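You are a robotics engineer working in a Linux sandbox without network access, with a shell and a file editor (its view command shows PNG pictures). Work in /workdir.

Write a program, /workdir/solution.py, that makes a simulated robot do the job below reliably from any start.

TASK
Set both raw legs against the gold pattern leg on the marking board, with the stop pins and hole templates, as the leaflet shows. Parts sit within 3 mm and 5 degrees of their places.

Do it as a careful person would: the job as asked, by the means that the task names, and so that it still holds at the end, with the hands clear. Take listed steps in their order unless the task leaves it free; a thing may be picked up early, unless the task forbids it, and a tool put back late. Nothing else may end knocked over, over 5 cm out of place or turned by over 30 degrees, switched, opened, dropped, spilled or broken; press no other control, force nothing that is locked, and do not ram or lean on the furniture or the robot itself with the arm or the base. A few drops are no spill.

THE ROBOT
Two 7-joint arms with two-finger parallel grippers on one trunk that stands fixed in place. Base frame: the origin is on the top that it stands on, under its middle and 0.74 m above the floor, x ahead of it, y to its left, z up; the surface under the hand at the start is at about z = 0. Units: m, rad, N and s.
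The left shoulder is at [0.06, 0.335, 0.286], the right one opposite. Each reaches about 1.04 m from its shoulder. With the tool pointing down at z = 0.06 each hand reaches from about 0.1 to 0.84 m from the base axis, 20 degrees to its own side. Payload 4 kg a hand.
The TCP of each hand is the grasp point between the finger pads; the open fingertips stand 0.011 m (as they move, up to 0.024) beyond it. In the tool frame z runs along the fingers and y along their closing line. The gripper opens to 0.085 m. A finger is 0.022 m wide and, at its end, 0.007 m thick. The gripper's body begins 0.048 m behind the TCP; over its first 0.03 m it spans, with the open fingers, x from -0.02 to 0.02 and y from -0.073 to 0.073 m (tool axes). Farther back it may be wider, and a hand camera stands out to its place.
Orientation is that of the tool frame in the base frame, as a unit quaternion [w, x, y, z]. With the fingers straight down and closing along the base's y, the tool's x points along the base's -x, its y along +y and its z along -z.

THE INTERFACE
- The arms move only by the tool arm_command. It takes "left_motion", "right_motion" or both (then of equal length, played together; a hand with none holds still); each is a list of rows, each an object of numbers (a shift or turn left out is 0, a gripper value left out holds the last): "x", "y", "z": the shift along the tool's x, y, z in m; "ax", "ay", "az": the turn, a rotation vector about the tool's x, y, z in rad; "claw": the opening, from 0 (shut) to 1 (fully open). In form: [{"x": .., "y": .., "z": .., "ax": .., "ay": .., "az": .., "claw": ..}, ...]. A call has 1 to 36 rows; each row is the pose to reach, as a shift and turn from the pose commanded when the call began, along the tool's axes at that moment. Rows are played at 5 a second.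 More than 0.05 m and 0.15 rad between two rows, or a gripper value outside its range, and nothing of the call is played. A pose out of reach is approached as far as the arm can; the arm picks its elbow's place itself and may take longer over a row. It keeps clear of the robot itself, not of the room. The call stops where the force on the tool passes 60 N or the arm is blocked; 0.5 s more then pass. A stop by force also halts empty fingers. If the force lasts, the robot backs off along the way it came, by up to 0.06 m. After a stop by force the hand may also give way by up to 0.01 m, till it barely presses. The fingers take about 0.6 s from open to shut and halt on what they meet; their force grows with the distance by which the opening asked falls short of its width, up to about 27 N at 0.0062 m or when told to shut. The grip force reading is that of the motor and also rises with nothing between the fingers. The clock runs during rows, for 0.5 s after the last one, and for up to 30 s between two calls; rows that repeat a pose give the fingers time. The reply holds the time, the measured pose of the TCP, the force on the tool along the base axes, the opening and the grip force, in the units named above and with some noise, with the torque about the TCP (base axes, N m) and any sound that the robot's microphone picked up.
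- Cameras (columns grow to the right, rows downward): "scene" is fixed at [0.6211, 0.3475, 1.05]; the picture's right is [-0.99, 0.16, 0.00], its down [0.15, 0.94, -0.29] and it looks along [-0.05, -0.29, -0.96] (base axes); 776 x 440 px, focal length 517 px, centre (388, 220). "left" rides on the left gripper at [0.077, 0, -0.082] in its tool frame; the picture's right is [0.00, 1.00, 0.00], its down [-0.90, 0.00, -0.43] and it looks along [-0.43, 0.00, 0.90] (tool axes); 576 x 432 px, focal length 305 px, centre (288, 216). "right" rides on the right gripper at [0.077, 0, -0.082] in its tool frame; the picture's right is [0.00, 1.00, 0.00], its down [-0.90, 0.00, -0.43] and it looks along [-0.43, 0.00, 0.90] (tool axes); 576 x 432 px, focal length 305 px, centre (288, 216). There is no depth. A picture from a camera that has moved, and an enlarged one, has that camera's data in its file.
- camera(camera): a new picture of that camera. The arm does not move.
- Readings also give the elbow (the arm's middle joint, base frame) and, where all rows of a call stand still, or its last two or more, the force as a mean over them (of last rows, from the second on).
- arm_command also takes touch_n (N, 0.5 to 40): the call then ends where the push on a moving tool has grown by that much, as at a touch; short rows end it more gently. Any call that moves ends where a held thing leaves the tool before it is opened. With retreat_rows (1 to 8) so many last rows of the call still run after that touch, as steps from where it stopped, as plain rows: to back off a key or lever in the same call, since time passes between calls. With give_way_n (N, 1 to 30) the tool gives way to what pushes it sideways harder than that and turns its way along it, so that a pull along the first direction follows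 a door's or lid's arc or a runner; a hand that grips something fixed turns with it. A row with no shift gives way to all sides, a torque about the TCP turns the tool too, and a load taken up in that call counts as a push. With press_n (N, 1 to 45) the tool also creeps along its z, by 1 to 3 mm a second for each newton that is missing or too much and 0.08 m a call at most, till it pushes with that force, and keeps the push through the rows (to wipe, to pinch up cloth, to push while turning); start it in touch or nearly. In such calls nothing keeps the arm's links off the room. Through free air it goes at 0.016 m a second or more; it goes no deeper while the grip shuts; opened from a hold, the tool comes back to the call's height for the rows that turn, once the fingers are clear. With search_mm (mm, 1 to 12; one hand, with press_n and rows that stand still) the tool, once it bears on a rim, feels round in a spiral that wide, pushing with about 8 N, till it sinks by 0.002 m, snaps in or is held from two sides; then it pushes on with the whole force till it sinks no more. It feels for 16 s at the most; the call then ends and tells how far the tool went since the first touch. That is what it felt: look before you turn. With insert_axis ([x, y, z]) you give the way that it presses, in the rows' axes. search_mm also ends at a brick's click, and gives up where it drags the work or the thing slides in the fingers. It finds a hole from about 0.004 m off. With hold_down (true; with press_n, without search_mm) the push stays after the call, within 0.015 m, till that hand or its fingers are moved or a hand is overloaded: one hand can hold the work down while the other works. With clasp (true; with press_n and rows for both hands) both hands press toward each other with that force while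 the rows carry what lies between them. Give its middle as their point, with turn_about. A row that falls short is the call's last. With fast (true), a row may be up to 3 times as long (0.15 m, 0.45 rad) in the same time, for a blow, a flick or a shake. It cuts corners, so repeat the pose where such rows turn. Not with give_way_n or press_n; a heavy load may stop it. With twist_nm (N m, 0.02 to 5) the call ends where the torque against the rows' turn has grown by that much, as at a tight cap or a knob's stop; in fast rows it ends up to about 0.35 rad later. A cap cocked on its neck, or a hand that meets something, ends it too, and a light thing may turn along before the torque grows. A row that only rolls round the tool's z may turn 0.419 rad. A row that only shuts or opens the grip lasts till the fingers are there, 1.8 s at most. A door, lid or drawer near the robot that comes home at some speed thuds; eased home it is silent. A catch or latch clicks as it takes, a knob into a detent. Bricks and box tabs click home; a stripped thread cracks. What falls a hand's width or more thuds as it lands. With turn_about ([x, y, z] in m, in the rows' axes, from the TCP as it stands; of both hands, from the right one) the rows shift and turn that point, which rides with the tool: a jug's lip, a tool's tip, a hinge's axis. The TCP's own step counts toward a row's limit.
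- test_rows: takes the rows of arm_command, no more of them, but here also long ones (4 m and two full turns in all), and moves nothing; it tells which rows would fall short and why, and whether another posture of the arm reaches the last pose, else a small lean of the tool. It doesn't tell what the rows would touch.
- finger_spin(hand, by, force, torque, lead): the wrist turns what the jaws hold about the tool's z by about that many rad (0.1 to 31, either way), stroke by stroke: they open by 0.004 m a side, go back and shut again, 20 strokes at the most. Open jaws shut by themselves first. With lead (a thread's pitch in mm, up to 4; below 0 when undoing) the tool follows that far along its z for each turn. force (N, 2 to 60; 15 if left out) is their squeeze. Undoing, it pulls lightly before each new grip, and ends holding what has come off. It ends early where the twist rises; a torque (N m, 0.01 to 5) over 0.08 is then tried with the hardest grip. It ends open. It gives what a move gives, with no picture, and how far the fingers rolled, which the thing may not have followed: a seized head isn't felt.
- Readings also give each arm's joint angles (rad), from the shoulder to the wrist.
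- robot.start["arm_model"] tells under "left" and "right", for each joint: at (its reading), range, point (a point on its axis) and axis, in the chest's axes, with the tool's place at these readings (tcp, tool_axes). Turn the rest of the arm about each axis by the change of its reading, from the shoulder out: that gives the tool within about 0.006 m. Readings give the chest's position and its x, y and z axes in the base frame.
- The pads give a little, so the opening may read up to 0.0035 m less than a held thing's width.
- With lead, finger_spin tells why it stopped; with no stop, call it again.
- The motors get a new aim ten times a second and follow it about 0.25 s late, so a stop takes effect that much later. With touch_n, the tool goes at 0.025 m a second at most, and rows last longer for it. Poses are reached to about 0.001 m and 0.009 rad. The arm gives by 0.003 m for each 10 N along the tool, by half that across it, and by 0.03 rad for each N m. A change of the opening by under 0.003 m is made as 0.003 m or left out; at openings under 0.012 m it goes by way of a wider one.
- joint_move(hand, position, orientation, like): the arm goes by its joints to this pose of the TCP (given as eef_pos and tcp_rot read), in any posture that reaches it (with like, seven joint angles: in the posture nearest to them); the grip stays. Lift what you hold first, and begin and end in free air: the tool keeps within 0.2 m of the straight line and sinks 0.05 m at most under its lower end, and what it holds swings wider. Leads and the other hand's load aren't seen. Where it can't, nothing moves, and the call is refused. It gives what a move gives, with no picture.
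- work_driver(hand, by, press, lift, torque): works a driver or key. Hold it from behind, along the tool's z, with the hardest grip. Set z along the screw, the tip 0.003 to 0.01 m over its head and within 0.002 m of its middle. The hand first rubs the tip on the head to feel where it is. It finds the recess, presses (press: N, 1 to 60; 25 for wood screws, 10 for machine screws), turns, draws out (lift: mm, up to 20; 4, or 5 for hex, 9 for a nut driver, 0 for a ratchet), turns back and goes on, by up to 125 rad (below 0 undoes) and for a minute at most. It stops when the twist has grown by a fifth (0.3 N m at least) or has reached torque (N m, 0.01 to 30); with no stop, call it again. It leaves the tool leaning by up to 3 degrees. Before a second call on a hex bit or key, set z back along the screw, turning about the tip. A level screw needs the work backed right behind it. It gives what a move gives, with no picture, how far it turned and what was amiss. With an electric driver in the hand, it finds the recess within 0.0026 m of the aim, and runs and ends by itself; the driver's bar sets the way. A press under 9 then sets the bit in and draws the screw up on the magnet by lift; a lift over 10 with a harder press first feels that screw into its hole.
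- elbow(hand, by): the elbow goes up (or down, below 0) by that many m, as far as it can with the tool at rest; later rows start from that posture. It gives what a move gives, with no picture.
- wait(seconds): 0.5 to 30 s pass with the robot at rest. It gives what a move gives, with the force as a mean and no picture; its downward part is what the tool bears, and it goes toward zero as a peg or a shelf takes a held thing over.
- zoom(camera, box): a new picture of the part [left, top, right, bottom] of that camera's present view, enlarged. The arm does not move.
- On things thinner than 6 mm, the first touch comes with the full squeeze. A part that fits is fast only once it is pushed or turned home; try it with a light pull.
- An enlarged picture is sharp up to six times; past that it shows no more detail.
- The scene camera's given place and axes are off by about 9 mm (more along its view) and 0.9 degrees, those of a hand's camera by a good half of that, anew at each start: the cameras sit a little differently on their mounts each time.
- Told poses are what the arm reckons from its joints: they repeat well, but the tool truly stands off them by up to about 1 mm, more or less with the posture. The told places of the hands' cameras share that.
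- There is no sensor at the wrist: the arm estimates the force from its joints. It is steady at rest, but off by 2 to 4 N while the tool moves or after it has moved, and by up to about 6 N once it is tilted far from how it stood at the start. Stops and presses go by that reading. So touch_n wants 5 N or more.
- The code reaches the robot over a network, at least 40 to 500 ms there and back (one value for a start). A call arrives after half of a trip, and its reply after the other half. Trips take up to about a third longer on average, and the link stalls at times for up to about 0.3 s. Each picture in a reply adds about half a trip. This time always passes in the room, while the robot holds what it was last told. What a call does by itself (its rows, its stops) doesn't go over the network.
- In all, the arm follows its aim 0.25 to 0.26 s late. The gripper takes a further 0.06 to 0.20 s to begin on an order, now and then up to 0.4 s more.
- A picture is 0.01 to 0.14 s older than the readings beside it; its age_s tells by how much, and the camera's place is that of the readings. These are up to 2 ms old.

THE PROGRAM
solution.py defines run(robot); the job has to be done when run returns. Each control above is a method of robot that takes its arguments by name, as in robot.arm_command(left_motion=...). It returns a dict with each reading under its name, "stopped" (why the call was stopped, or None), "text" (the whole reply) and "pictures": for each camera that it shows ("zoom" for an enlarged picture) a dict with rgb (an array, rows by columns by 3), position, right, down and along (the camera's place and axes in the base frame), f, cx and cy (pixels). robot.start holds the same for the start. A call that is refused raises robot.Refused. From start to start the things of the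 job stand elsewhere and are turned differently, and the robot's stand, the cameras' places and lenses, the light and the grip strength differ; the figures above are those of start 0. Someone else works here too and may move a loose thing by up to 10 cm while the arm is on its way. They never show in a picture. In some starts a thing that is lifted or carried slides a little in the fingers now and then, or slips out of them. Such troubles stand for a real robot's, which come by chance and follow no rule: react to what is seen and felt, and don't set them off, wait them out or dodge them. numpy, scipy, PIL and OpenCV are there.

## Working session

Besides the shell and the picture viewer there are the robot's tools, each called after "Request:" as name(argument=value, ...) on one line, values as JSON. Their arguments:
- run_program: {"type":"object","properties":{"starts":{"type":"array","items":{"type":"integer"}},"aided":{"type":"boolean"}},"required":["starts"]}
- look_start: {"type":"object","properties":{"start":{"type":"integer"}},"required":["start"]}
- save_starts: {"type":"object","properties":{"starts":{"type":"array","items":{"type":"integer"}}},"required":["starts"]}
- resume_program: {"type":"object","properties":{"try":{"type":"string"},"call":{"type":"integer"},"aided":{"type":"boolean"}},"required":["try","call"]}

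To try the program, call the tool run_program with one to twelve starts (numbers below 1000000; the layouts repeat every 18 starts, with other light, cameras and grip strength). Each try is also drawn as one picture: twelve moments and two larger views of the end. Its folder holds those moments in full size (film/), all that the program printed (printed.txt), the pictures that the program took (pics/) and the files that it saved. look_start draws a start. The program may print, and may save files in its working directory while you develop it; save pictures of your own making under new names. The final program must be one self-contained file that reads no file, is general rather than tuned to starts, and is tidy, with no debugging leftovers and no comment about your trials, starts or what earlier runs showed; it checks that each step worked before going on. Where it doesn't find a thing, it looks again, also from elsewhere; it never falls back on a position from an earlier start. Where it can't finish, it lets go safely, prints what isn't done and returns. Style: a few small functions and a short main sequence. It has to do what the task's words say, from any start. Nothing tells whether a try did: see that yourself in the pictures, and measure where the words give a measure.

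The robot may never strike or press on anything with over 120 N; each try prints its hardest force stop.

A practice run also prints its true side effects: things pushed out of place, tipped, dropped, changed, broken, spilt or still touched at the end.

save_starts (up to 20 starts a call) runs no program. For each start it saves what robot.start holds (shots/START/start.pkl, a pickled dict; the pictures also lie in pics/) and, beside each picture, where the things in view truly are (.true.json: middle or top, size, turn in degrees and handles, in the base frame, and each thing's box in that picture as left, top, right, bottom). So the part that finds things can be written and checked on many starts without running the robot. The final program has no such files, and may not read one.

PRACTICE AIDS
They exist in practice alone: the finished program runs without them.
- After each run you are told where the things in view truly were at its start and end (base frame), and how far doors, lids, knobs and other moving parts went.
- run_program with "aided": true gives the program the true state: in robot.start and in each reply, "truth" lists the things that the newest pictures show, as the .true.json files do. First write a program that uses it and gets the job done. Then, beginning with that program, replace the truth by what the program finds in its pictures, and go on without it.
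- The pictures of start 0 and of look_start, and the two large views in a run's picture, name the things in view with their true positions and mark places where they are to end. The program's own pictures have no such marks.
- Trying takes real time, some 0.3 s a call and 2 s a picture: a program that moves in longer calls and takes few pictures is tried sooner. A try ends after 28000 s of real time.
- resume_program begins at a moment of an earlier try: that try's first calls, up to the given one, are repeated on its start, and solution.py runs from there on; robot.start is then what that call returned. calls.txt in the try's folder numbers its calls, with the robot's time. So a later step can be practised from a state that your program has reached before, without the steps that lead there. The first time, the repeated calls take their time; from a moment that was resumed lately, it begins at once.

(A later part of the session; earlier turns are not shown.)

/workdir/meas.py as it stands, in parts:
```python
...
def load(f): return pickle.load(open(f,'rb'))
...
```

View /workdir/v/a.png

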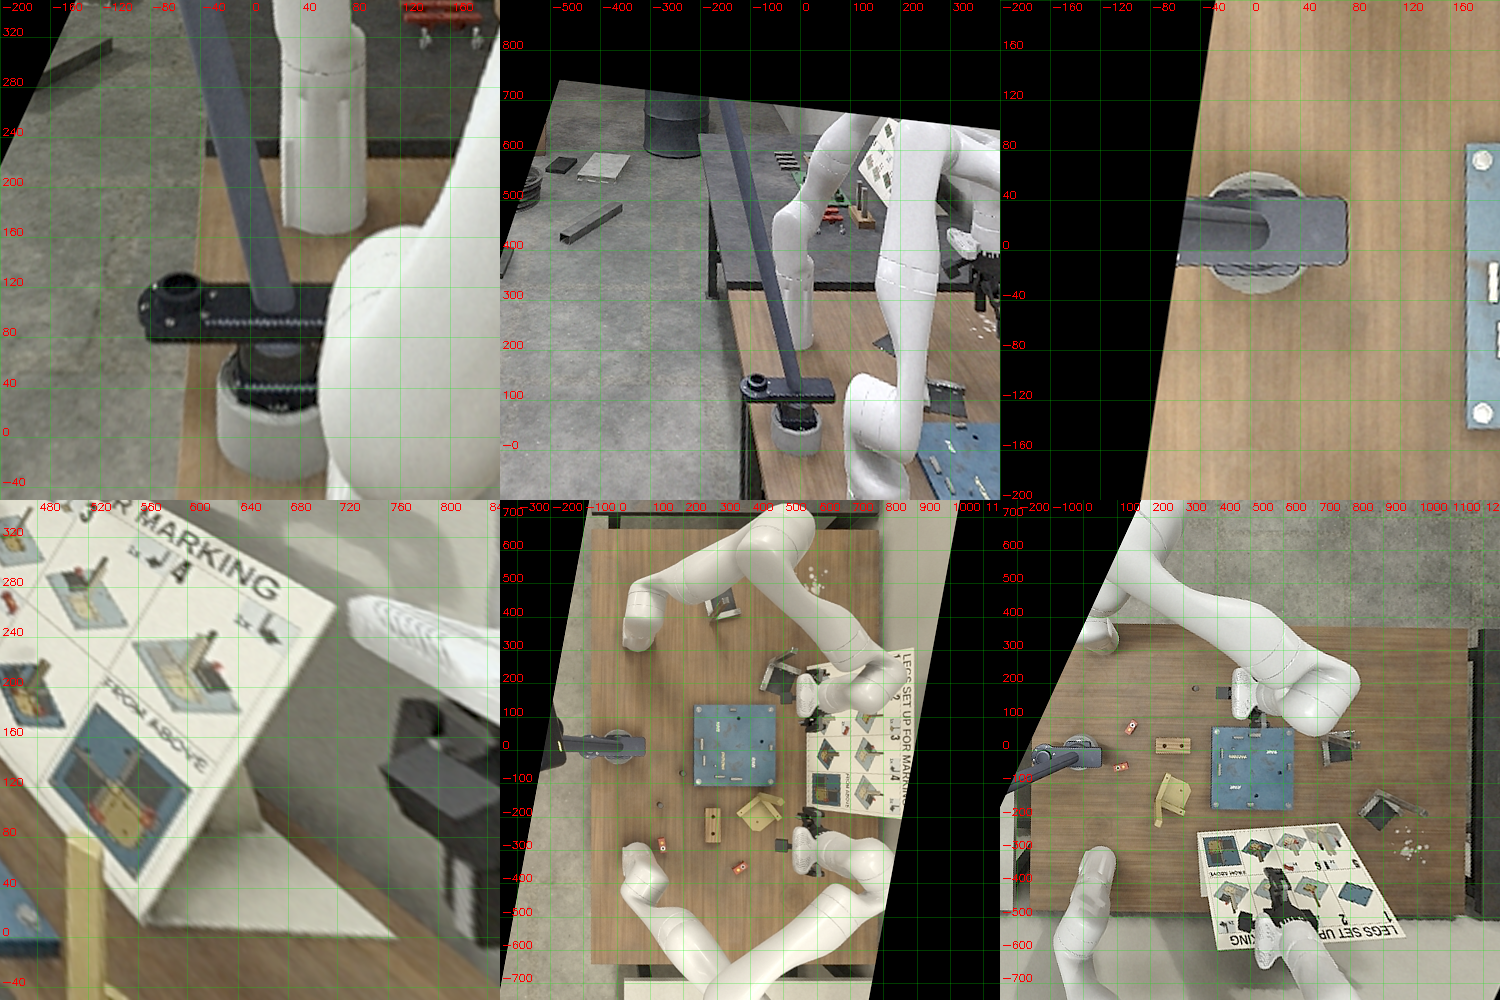

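```bash
cd /workdir && ls && cat src/10_geometry.py && cat base.py && cat aik.py && cat kin.py
```

```text
aik.py
base.py
col.py
dims.py
dims2.py
kin.py
meas.py
mont.py
o1.py
o2.py
o3.py
o4.py
o5.py
pics
runs
sheet.py
shots
solution.py
src
start0
t.py
v
x7.npy
x7b.npy
"""Set the pattern leg, two raw legs, two stop pins and two hole templates on the marking board.

Every thing is known by its shape and is found by fitting that shape to edges in the pictures.
Poses are 4 x 4 matrices in the base frame. Shapes are given in mm, all else in m and rad.
"""
from dataclasses import dataclass
from itertools import product

import cv2
import numpy as np
from numpy.linalg import inv, norm
from scipy.ndimage import gaussian_filter1d
from scipy.sparse.csgraph import dijkstra
from scipy.spatial import ConvexHull
from scipy.spatial.transform import Rotation

MM = 0.001


class Trouble(Exception):
    """A step did not work as planned."""


# ---------------------------------------------------------------- geometry

def pose(position=(0, 0, 0), turn=(0, 0, 0)):
    matrix = np.eye(4)
    matrix[:3, :3] = Rotation.from_rotvec(turn).as_matrix()
    matrix[:3, 3] = position
    return matrix


def spin(x=0.0, y=0.0, z=0.0):
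    """A turn by degrees about x, then y, then z."""
    return pose(turn=Rotation.from_euler("xyz", [x, y, z], degrees=True).as_rotvec())


def shifted(poses, shift):
    poses = np.array(poses)
    poses[..., :3, 3] += shift
    return poses


def raised(poses, height):
    return shifted(poses, (0, 0, height))


def apply(poses, points):
    return np.asarray(points) @ poses[..., :3, :3].swapaxes(-1, -2) + poses[..., None, :3, 3]


def turn_of(matrix):
    return Rotation.from_matrix(matrix[..., :3, :3]).as_rotvec()


def difference(a, b):
    """Distance and angle between two poses."""
    return norm(a[:3, 3] - b[:3, 3]), norm(turn_of(inv(a) @ b))


def between(a, b, step, turn_step):
    """Evenly spaced poses on the straight way from a to b, without a."""
    distance, angle = difference(a, b)
    count = int(max(1, np.ceil(distance / step), np.ceil(angle / turn_step)))
    share = np.arange(1, count + 1)[:, None] / count
    poses = shifted(np.tile(a, (count, 1, 1)), share * (b[:3, 3] - a[:3, 3]))
    poses[:, :3, :3] = a[:3, :3] @ Rotation.from_rotvec(share * turn_of(inv(a) @ b)).as_matrix()
    return poses


def unit(vectors):
    return vectors / np.maximum(norm(vectors, axis=-1, keepdims=True), 1e-12)


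def box(x, y, z):
    return np.array(list(product(x, y, z)), float)


def circle(x, y, z, radius, corners=24):
    angle = np.arange(corners) * 2 * np.pi / corners
    return np.c_[x + radius * np.cos(angle), y + radius * np.sin(angle), np.full(corners, z)]


def lathe(x, y, *profile):
    return np.vstack([circle(x, y, z, radius) for z, radius in profile])


class Shape:
    """Convex pieces and flat round marks, with their edges cut into short bits."""

    def __init__(self, pieces, marks=(), bit=8):
        self.pieces = [piece * MM for piece in pieces]
        self.corners = np.vstack(self.pieces)
        self.middle = (self.corners.min(0) + self.corners.max(0)) / 2
        self.radius = norm(self.corners - self.middle, axis=1).max()
        hulls = [ConvexHull(piece) for piece in self.pieces]
        self.planes = [np.unique(hull.equations.round(7), axis=0) for hull in hulls]
        edges = [edge for hull in hulls for edge in self.edges_of(hull)]
        for ring in (circle(*mark) * MM for mark in marks):
            edges += [(a, b, (0, 0, 1), (0, 0, 1), a) for a, b in zip(ring, np.roll(ring, 1, 0))]
        bits = []
        for a, b, left, right, core in edges:
            count = int(np.ceil(norm(b - a) / (bit * MM)))
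            bits += [(a + (b - a) * (i + 0.5) / count, (b - a) / count / 2, left, right, core)
                     for i in range(count)]
        bits = np.array(bits)
        at, left, right = bits[:, 0], bits[:, 2] * 0.3 * MM, bits[:, 3] * 0.3 * MM
        flush = (self.distance(at + left - right) < 0) | (self.distance(at - left + right) < 0)
        flush &= self.distance(at + left + right) > 0
        self.at, self.half, self.left, self.right, core = bits[~flush].swapaxes(0, 1)
        bend = (self.left * self.right).sum(1)
        self.sharp = (bend < 0.8) | (bend > 0.99999)
        self.inner = 0.6 * self.at + 0.4 * core

    @staticmethod
    def edges_of(hull):
        for i, (triangle, neighbours) in enumerate(zip(hull.simplices, hull.neighbors)):
            for k, j in enumerate(neighbours):
                left, right = hull.equations[[i, j], :3]
                if i < j and left @ right < 0.9999:
                    yield *hull.points[np.delete(triangle, k)], left, right, hull.points.mean(0)

    def distance(self, points):
        """How far the points are outside the shape; never overstated."""
        return np.min([(points @ p[:, :3].T + p[:, 3]).max(-1) for p in self.planes], axis=0)

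    def hides(self, points, eye):
        hidden = np.zeros(len(points), bool)
        for planes in self.planes:
            height = points @ planes[:, :3].T + planes[:, 3] + 0.2 * MM
            slope = (eye - points) @ planes[:, :3].T + 1e-12
            enter = np.where(slope < 0, -height / slope, 0).max(1)
            leave = np.where(slope > 0, -height / slope, 1).min(1)
            hidden |= enter.clip(0, 1) < leave.clip(0, 1)
        return hidden

    def outline(self, eye):
        """The edge bits that show from the eye, which is given in the shape's frame."""
        sight = unit(eye - self.at)
        facing = np.sort([(self.left * sight).sum(1), (self.right * sight).sum(1)], axis=0)
        shown = np.flatnonzero((facing[0] < 0) & (facing[1] > 0) | self.sharp & (facing[0] > 0.2))
        return shown[~self.hides(self.at[shown], eye)]
import numpy as np, cv2, pickle
from scipy.spatial.transform import Rotation as Rot
def q2R(q): return Rot.from_quat([q[1],q[2],q[3],q[0]]).as_matrix()
def R2q(R):
    x,y,z,w=Rot.from_matrix(R).as_quat(); return [float(w),float(x),float(y),float(z)]
def Rz(a): return Rot.from_rotvec([0,0,a]).as_matrix()
def Ry(a): return Rot.from_rotvec([0,a,0]).as_matrix()
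DOWN=np.diag([-1.,1,-1])
class Arm:
    def __init__(s,robot,name):
        s.r=robot; s.n=name; s.p=np.array(robot.start[name+'_eef_pos']); s.R=q2R(robot.start[name+'_tcp_rot'])
    def go(s,p,R=None,claw=None,step=0.045,**kw):
        R=s.R if R is None else R
        p=np.array(p,float)
        while True:
            d=s.R.T@(p-s.p); rv=Rot.from_matrix(s.R.T@R).as_rotvec()
            n=int(max(1,np.ceil(np.linalg.norm(d)/step),np.ceil(np.linalg.norm(rv)/0.14)))
            m=min(n,35)
            rows=[]
            for i in range(1,m+1):
                f=i/n
                row=dict(zip(('x','y','z','ax','ay','az'),[float(v) for v in np.r_[d*f,rv*f]]))
                if claw is not None: row['claw']=claw
                rows.append(row)
            rows.append(rows[-1])
            rep=s.r.arm_command(**{s.n+'_motion':rows},**kw)
            s.p=s.p+s.R@d*m/n; s.R=s.R@Rot.from_rotvec(rv*m/n).as_matrix()
            if m==n: return rep
def save(name,pic):
    cv2.imwrite(name+'.png',pic['rgb'][:,:,::-1]); pickle.dump(pic,open(name+'.pkl','wb'))
class Chain:
    def __init__(self, start, name):
        model = start["arm_model"][name]
        points = np.array(model["point"]) + start["chest position"]
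        self.shoulder = np.r_[points[0, :2], points[1, 2]]
        self.upper, self.fore = np.linalg.norm(points[[3, 5]] - [self.shoulder, points[3]], axis=1)
        self.tool = np.linalg.norm(np.array(model["tcp"]) - model["point"][5])
        self.limits = np.array(model["range"])
        s = np.sign(model["axis"][0][2])
        self.signs = np.array([s, 1, -s, 1, -s, 1, -s])
    def solve(self, tools, swivel):
        """tools (...,4,4), swivel broadcast"""
        wrist = tools[..., :3, 3] - self.tool * tools[..., :3, 2]
        span = np.linalg.norm(wrist - self.shoulder, axis=-1, keepdims=True)
        line = (wrist - self.shoulder) / span
        side = np.cross([0, 0, 1], line); side/=np.linalg.norm(side,axis=-1,keepdims=True)
        swivel = np.asarray(swivel)[..., None]
        out = np.cos(swivel) * np.cross(line, side) + np.sin(swivel) * side
        c = np.clip((span**2 + self.upper**2 - self.fore**2) / (2 * span * self.upper), -1, 1)
        upper = c * line + np.sqrt(1 - c**2) * out
        elbow = self.shoulder + self.upper * upper
        fore = wrist - elbow; fore/=np.linalg.norm(fore,axis=-1,keepdims=True)
        hinge = np.cross(out, line)
        A = np.stack([np.cross(hinge, upper), hinge, upper], -1)
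        B = np.stack([np.cross(hinge, fore), hinge, fore], -1)
        W = B.swapaxes(-1, -2) @ tools[..., :3, :3] * [-1, -1, 1]
        def zyz(M, k):
            s = np.sign(M[..., 0, 2] if k == 0 else -M[..., 2, 0]) ; s=np.where(s==0,1,s)
            return [np.arctan2(s * M[..., 1, 2], s * M[..., 0, 2]), s * np.arccos(np.clip(M[..., 2, 2], -1, 1)), np.arctan2(s * M[..., 2, 1], -s * M[..., 2, 0])]
        bend = np.arccos(np.clip((upper * fore).sum(-1), -1, 1))
        return np.stack(zyz(A, 2) + [bend] + zyz(W, 0), -1) * self.signs, elbow
class Kin:
    def __init__(s,start,name):
        m=start['arm_model'][name]
        s.q0=np.array(m['at']); s.lim=np.array(m['range'])
        c=np.array(start['chest position'])
        s.pt=np.array(m['point'])+c; s.ax=np.array(m['axis']); s.ax/=np.linalg.norm(s.ax,axis=1)[:,None]
        s.tcp=np.array(m['tcp'])+c; s.R0=Rot.from_matrix(np.array(m['tool_axes']).T).as_matrix()
    def fk(s,q):
        R=np.eye(3); t=np.zeros(3); P=[];A=[]
        Rs=Rot.from_rotvec(s.ax*(q-s.q0)[:,None]).as_matrix()
        for i in range(7):
            P.append(R@s.pt[i]+t); A.append(R@s.ax[i])
            t=t+R@(s.pt[i]-Rs[i]@s.pt[i]); R=R@Rs[i]
        return R@s.tcp+t,R@s.R0,np.array(P),np.array(A)
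    def ik(s,p,R,q,w=None,it=60):
        q=np.array(q,float)
        w=np.ones(7) if w is None else w
        for _ in range(it):
            pp,RR,P,A=s.fk(q)
            e=np.r_[p-pp,0.3*Rot.from_matrix(R@RR.T).as_rotvec()]
            if np.linalg.norm(e)<1e-4: return q
            J=np.vstack([np.cross(A,pp-P).T,0.3*A.T])*w
            dq=w*(J.T@np.linalg.solve(J@J.T+1e-4*np.eye(6),e))
            q+=dq*min(1,0.4/np.abs(dq).max())
        return None
```

```bash
cd /workdir && cat mont.py meas.py && ls shots/0 shots/0/pics runs && python3 -c "
import json
d=json.load(open('shots/0/pics/000_scene.true.json'))
print(json.dumps(d)[:3000])
"
```

```text
import sys,cv2,numpy as np
def mont(out,files,cols,scale=1.0):
    a=[cv2.imread(f) if isinstance(f,str) else f for f in files]
    h=max(i.shape[0] for i in a); w=max(i.shape[1] for i in a)
    a=[cv2.copyMakeBorder(i,0,h-i.shape[0],0,w-i.shape[1],0) for i in a]
    while len(a)%cols: a.append(a[0]*0)
    m=np.vstack([np.hstack(a[i:i+cols]) for i in range(0,len(a),cols)])
    if scale!=1: m=cv2.resize(m,None,fx=scale,fy=scale,interpolation=cv2.INTER_AREA)
    cv2.imwrite(out,m)
if __name__=='__main__': mont(sys.argv[1],sys.argv[4:],int(sys.argv[2]),float(sys.argv[3]))
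import numpy as np,cv2,pickle,glob
from scipy.optimize import least_squares
from scipy.spatial.transform import Rotation as Rot
np.set_printoptions(precision=4,suppress=True,linewidth=160)
def load(f): return pickle.load(open(f,'rb'))
def cam(p,he):
    R=np.array([p['right'],p['down'],p['along']]).T
    R=Rot.from_matrix(R).as_matrix()
    return p['position']+R@he[:3],R@Rot.from_rotvec(he[3:]).as_matrix()
def proj(p,he,X,c0=0.5):
    c,R=cam(p,he); d=(X-c)@R
    return d[...,:2]/d[...,2:]*p['f']+[p['cx']-c0,p['cy']-c0]
def Rz(a): return Rot.from_rotvec([0,0,a]).as_matrix()
def find(img,a,b,r,sign=0):
    t=b-a; n=np.c_[-t[:,1],t[:,0]]/np.linalg.norm(t,axis=1)[:,None]
    off=np.arange(-r-1,r+1.01,0.5); K=np.linspace(0,1,9)
    P=a[:,None,None]+t[:,None,None]*K[None,:,None,None]+n[:,None,None]*off[None,None,:,None]
    ok=((P>1)&(P<np.array(img.shape[1::-1])-2)).all((1,2,3))
    v=cv2.remap(img,P.reshape(len(a),-1,2).astype('f4'),None,cv2.INTER_LINEAR).reshape(len(a),len(K),len(off),-1).mean(1)
    g=v[:,2:]-v[:,:-2]; g=np.linalg.norm(g,axis=2) if sign==0 else sign*g[...,0]
    off=off[1:-1]; k=np.argmax(g[:,1:-1],1)+1; i=np.arange(len(a))
    d=0.5*(g[i,k-1]-g[i,k+1])/np.minimum(g[i,k-1]-2*g[i,k]+g[i,k+1],-1e-6)
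    return (a+b)/2+n*(off[k]+0.5*np.clip(d,-1,1))[:,None],n,ok,g[i,k]
def ortho(p,he,T,R,half,res):
    g=np.arange(-half,half,res); X=T+g[None,:,None]*R[:,0]+g[:,None,None]*R[:,1]
    return cv2.remap(p['rgb'][:,:,::-1],proj(p,he,X).astype('f4'),None,cv2.INTER_CUBIC)
if __name__=='__main__':
    pics=[load(f) for f in sorted(glob.glob('runs/005_start7/b?_z[0-4].pkl')+glob.glob('runs/005_start7/[gp]?.pkl')+glob.glob('runs/005_start7/[gp]?_z0.pkl'))]
    x=np.r_[np.zeros(6),0.302,-0.0294,0,0.12,0.12,0.014,0]
    def edges(x,c):
        hx,hy,z,z0=x[9:13]; C=np.array([[hx,hy],[-hx,hy],[-hx,-hy],[hx,-hy]]); A=[];B=[]
        for i in range(4):
            a,b=C[i],C[(i+1)%4]; m=(a+b)/2
            zz=z0 if (c[:2]-x[6:8]-m)@m>0 else z
            for f in np.arange(0.05,0.9,0.1):
                A.append(np.r_[a+(b-a)*f,zz]);B.append(np.r_[a+(b-a)*(f+.1),zz])
        T=np.r_[x[6:8],0]; return np.array(A)@Rz(x[8]).T+T,np.array(B)@Rz(x[8]).T+T
    for r in (40,25,15,6,3,3):
        obs=[]
        for p in pics:
            im=cv2.GaussianBlur(p['rgb'].astype('f4'),(0,0),1); ch=(im[...,2]-im[...,0])
            A,B=edges(x,p['position']); m,n,ok,g=find(ch,proj(p,x[:6],A),proj(p,x[:6],B),r,-1)
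            obs.append((m,n,ok&(g>4)))
        def res(x):
            o=[]
            for p,(m,n,ok) in zip(pics,obs):
                A,B=edges(x,p['position']); o.append((((proj(p,x[:6],(A+B)/2)-m)*n).sum(1))[ok])
            return np.r_[np.concatenate(o),x[12]*1e4]
        s=least_squares(lambda y:np.r_[res(y),np.tile((y[9:11]-0.12)*(3e3 if r>10 else 0),100)],x,loss="cauchy",f_scale=r/6,x_scale=1e-3); x=s.x; s.fun=s.fun[:-200]
        print(r,len(s.fun),np.median(abs(s.fun)),x*1000)
    np.save('x7.npy',x)
runs:
002_start1
003_start7
005_start7
006_start7
007_start7
008_start7
009_start7

shots/0:
pics
start.pkl

shots/0/pics:
000_left.json
000_left.png
000_left.true.json
000_right.json
000_right.png
000_right.true.json
000_scene.json
000_scene.png
000_scene.true.json
{"time_s": 0.0, "things": [{"name": "gold pattern leg", "centre": [0.347, -0.12, 0.089], "size": [0.096, 0.096, 0.178], "yaw": 76.0, "tilt": 0, "foot_top_z": [0.0, 0.178], "box": [451, 83, 497, 166]}, {"name": "raw leg", "centre": [0.805, -0.06, 0.089], "size": [0.096, 0.096, 0.178], "yaw": 178.0, "tilt": 0, "foot_top_z": [0.0, 0.178], "box": [223, 181, 293, 226]}, {"name": "stop pin", "centre": [0.444, 0.151, 0.028], "size": [0.016, 0.016, 0.056], "yaw": -88.0, "tilt": 0, "foot_top_z": [0.0, 0.056], "box": [451, 263, 462, 275]}, {"name": "hole template", "centre": [0.368, 0.289, 0.011], "size": [0.018, 0.042, 0.022], "yaw": 71.0, "tilt": 0, "foot_top_z": [0.0, 0.022], "box": [494, 327, 519, 341]}, {"name": "raw leg", "centre": [0.965, -0.093, 0.089], "size": [0.096, 0.096, 0.178], "yaw": -127.0, "tilt": 0, "foot_top_z": [0.0, 0.178], "box": [159, 174, 223, 227]}, {"name": "stop pin", "centre": [0.332, 0.189, 0.028], "size": [0.016, 0.016, 0.056], "yaw": 48.0, "tilt": 0, "foot_top_z": [0.0, 0.056], "box":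 [509, 273, 522, 285]}, {"name": "hole template", "centre": [0.204, 0.074, 0.011], "size": [0.018, 0.042, 0.022], "yaw": -106.0, "tilt": 0, "foot_top_z": [0.0, 0.022], "box": [563, 214, 571, 226]}, {"name": "leaflet", "centre": [0.589, -0.311, 0.133], "size": [0.42, 0.193, 0.265], "yaw": 178.0, "tilt": 0, "foot_top_z": [0.0, 0.265], "box": [230, 0, 452, 134]}, {"name": "pin block", "centre": [0.32, 0.07, 0.011], "size": [0.1, 0.044, 0.022], "yaw": 180.0, "tilt": 0, "foot_top_z": [0.0, 0.022], "box": [508, 214, 532, 236]}]}
```

```bash
cd /workdir && cat solution.py | head -80; ls runs/005_start7 runs/006_start7 runs/008_start7 runs/009_start7; python3 mont.py v/a.png 3 0.8 shots/{0,1,2,3,4,5,6,7,8}/pics/000_scene.png; python3 mont.py v/b.png 3 0.8 shots/{9,10,11,12,13,14,15,16,17}/pics/000_scene.png
```

```text
import numpy as np, cv2, pickle
from scipy.spatial.transform import Rotation as Rot
def q2R(q): return Rot.from_quat([q[1],q[2],q[3],q[0]]).as_matrix()
def R2q(R):
    x,y,z,w=Rot.from_matrix(R).as_quat(); return [float(w),float(x),float(y),float(z)]
def Rz(a): return Rot.from_rotvec([0,0,a]).as_matrix()
def Ry(a): return Rot.from_rotvec([0,a,0]).as_matrix()
DOWN=np.diag([-1.,1,-1])
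class Arm:
    def __init__(s,robot,name):
        s.r=robot; s.n=name; s.p=np.array(robot.start[name+'_eef_pos']); s.R=q2R(robot.start[name+'_tcp_rot'])
    def go(s,p,R=None,claw=None,step=0.045,**kw):
        R=s.R if R is None else R
        p=np.array(p,float)
        while True:
            d=s.R.T@(p-s.p); rv=Rot.from_matrix(s.R.T@R).as_rotvec()
            n=int(max(1,np.ceil(np.linalg.norm(d)/step),np.ceil(np.linalg.norm(rv)/0.14)))
            m=min(n,35)
            rows=[]
            for i in range(1,m+1):
                f=i/n
                row=dict(zip(('x','y','z','ax','ay','az'),[float(v) for v in np.r_[d*f,rv*f]]))
                if claw is not None: row['claw']=claw
                rows.append(row)
            rows.append(rows[-1])
            rep=s.r.arm_command(**{s.n+'_motion':rows},**kw)
            s.p=s.p+s.R@d*m/n; s.R=s.R@Rot.from_rotvec(rv*m/n).as_matrix()
            if m==n: return rep
def save(name,pic):
    cv2.imwrite(name+'.png',pic['rgb'][:,:,::-1]); pickle.dump(pic,open(name+'.pkl','wb'))
class Chain:
    def __init__(self, start, name):
        model = start["arm_model"][name]
        points = np.array(model["point"]) + start["chest position"]
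        self.shoulder = np.r_[points[0, :2], points[1, 2]]
        self.upper, self.fore = np.linalg.norm(points[[3, 5]] - [self.shoulder, points[3]], axis=1)
        self.tool = np.linalg.norm(np.array(model["tcp"]) - model["point"][5])
        self.limits = np.array(model["range"])
        s = np.sign(model["axis"][0][2])
        self.signs = np.array([s, 1, -s, 1, -s, 1, -s])
    def solve(self, tools, swivel):
        """tools (...,4,4), swivel broadcast"""
        wrist = tools[..., :3, 3] - self.tool * tools[..., :3, 2]
        span = np.linalg.norm(wrist - self.shoulder, axis=-1, keepdims=True)
        line = (wrist - self.shoulder) / span
        side = np.cross([0, 0, 1], line); side/=np.linalg.norm(side,axis=-1,keepdims=True)
        swivel = np.asarray(swivel)[..., None]
        out = np.cos(swivel) * np.cross(line, side) + np.sin(swivel) * side
        c = np.clip((span**2 + self.upper**2 - self.fore**2) / (2 * span * self.upper), -1, 1)
        upper = c * line + np.sqrt(1 - c**2) * out
        elbow = self.shoulder + self.upper * upper
        fore = wrist - elbow; fore/=np.linalg.norm(fore,axis=-1,keepdims=True)
        hinge = np.cross(out, line)
        A = np.stack([np.cross(hinge, upper), hinge, upper], -1)
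        B = np.stack([np.cross(hinge, fore), hinge, fore], -1)
        W = B.swapaxes(-1, -2) @ tools[..., :3, :3] * [-1, -1, 1]
        def zyz(M, k):
            s = np.sign(M[..., 0, 2] if k == 0 else -M[..., 2, 0]) ; s=np.where(s==0,1,s)
            return [np.arctan2(s * M[..., 1, 2], s * M[..., 0, 2]), s * np.arccos(np.clip(M[..., 2, 2], -1, 1)), np.arctan2(s * M[..., 2, 1], -s * M[..., 2, 0])]
        bend = np.arccos(np.clip((upper * fore).sum(-1), -1, 1))
        return np.stack(zyz(A, 2) + [bend] + zyz(W, 0), -1) * self.signs, elbow
OUT=np.diag([1.,-1,-1])
def T(p,R):
    M=np.eye(4);M[:3,:3]=R;M[:3,3]=p;return M
def run(robot):
    arms={n:Arm(robot,n) for n in ('left','right')}
    def jm(n,p,R):
        q=Chain(robot.start,n).solve(T(p,R),0)[0]
        r=robot.joint_move(hand=n,position=[float(v) for v in p],orientation=R2q(R),like=[float(v) for v in q])
        arms[n].p=np.array(p); arms[n].R=R; print(q.round(2),r[n+'_joint angles'],r['time'])
    H=np.array([[0,0,1.],[1,0,0],[0,1,0]]).T; A=arms['right']
    jm('left',np.array([0.35,0.5,0.35]),OUT)
    jm('right',np.array([0.4,0.12,0.3]),H)
    jm('left',np.array([.42,.05,.55]),Ry(-0.44)@OUT)
    for k,yaw in enumerate((0,-90)):
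        A.go(A.p,H@Rz(np.radians(yaw)))
        for j,cl in enumerate((1,0.2)):
            A.go(A.p,claw=cl); pic=robot.camera(camera='left')['pictures']['left']; pic['tool']=T(A.p,A.R); save(f'hand{k}{j}',pic)
runs/005_start7:
b0.pkl
b0.png
b0_z0.pkl
b0_z0.png
b0_z1.pkl
b0_z1.png
b0_z2.pkl
b0_z2.png
b0_z3.pkl
b0_z3.png
b0_z4.pkl
b0_z4.png
b1.pkl
b1.png
b1_z0.pkl
b1_z0.png
b1_z1.pkl
b1_z1.png
b1_z2.pkl
b1_z2.png
b1_z3.pkl
b1_z3.png
b1_z4.pkl
b1_z4.png
b2.pkl
b2.png
b2_z0.pkl
b2_z0.png
b2_z1.pkl
b2_z1.png
b2_z2.pkl
b2_z2.png
b2_z3.pkl
b2_z3.png
b2_z4.pkl
b2_z4.png
b3.pkl
b3.png
b3_z0.pkl
b3_z0.png
b3_z1.pkl
b3_z1.png
b3_z2.pkl
b3_z2.png
b3_z3.pkl
b3_z3.png
b3_z4.pkl
b3_z4.png
b4.pkl
b4.png
b4_z0.pkl
b4_z0.png
b4_z1.pkl
b4_z1.png
b4_z2.pkl
b4_z2.png
b4_z3.pkl
b4_z3.png
b4_z4.pkl
b4_z4.png
calls.txt
f0.pkl
f0.png
f0_z0.pkl
f0_z0.png
f0_z1.pkl
f0_z1.png
f0_z2.pkl
f0_z2.png
f0_z3.pkl
f0_z3.png
f0_z4.pkl
f0_z4.png
film
film.png
g0.pkl
g0.png
g0_z0.pkl
g0_z0.png
g1.pkl
g1.png
g1_z0.pkl
g1_z0.png
g2.pkl
g2.png
g2_z0.pkl
g2_z0.png
l0.pkl
l0.png
l0_z0.pkl
l0_z0.png
l1.pkl
l1.png
l1_z0.pkl
l1_z0.png
l2.pkl
l2.png
l2_z0.pkl
l2_z0.png
p0.pkl
p0.png
p0_z0.pkl
p0_z0.png
p1.pkl
p1.png
p1_z0.pkl
p1_z0.png
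p1_z1.pkl
p1_z1.png
pics
printed.txt
solution.py
t0.pkl
t0.png
t0_z0.pkl
t0_z0.png
t1.pkl
t1.png
t1_z0.pkl
t1_z0.png
t2.pkl
t2.png
t2_z0.pkl
t2_z0.png

runs/006_start7:
calls.txt
film
film.png
gold_done.pkl
gold_done.png
gold_done_z0.pkl
gold_done_z0.png
gold_hov.pkl
gold_hov.png
gold_hov_z0.pkl
gold_hov_z0.png
gold_pre.pkl
gold_pre.png
gold_pre_z0.pkl
gold_pre_z0.png
gold_up.pkl
gold_up.png
pics
pin1_done.pkl
pin1_done.png
pin1_done_z0.pkl
pin1_done_z0.png
pin1_hov.pkl
pin1_hov.png
pin1_hov_z0.pkl
pin1_hov_z0.png
pin1_pre.pkl
pin1_pre.png
pin1_pre_z0.pkl
pin1_pre_z0.png
pin1_up.pkl
pin1_up.png
printed.txt
raw1_done.pkl
raw1_done.png
raw1_done_z0.pkl
raw1_done_z0.png
raw1_hov.pkl
raw1_hov.png
raw1_hov_z0.pkl
raw1_hov_z0.png
raw1_pre.pkl
raw1_pre.png
raw1_pre_z0.pkl
raw1_pre_z0.png
raw1_up.pkl
raw1_up.png
raw2_done.pkl
raw2_done.png
raw2_done_z0.pkl
raw2_done_z0.png
raw2_hov.pkl
raw2_hov.png
raw2_hov_z0.pkl
raw2_hov_z0.png
raw2_pre.pkl
raw2_pre.png
raw2_pre_z0.pkl
raw2_pre_z0.png
raw2_up.pkl
raw2_up.png
solution.py

runs/008_start7:
calls.txt
film
film.png
pics
printed.txt
solution.py

runs/009_start7:
calls.txt
film
film.png
hand00.pkl
hand00.png
hand01.pkl
hand01.png
hand10.pkl
hand10.png
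hand11.pkl
hand11.png
pics
printed.txt
solution.py
```

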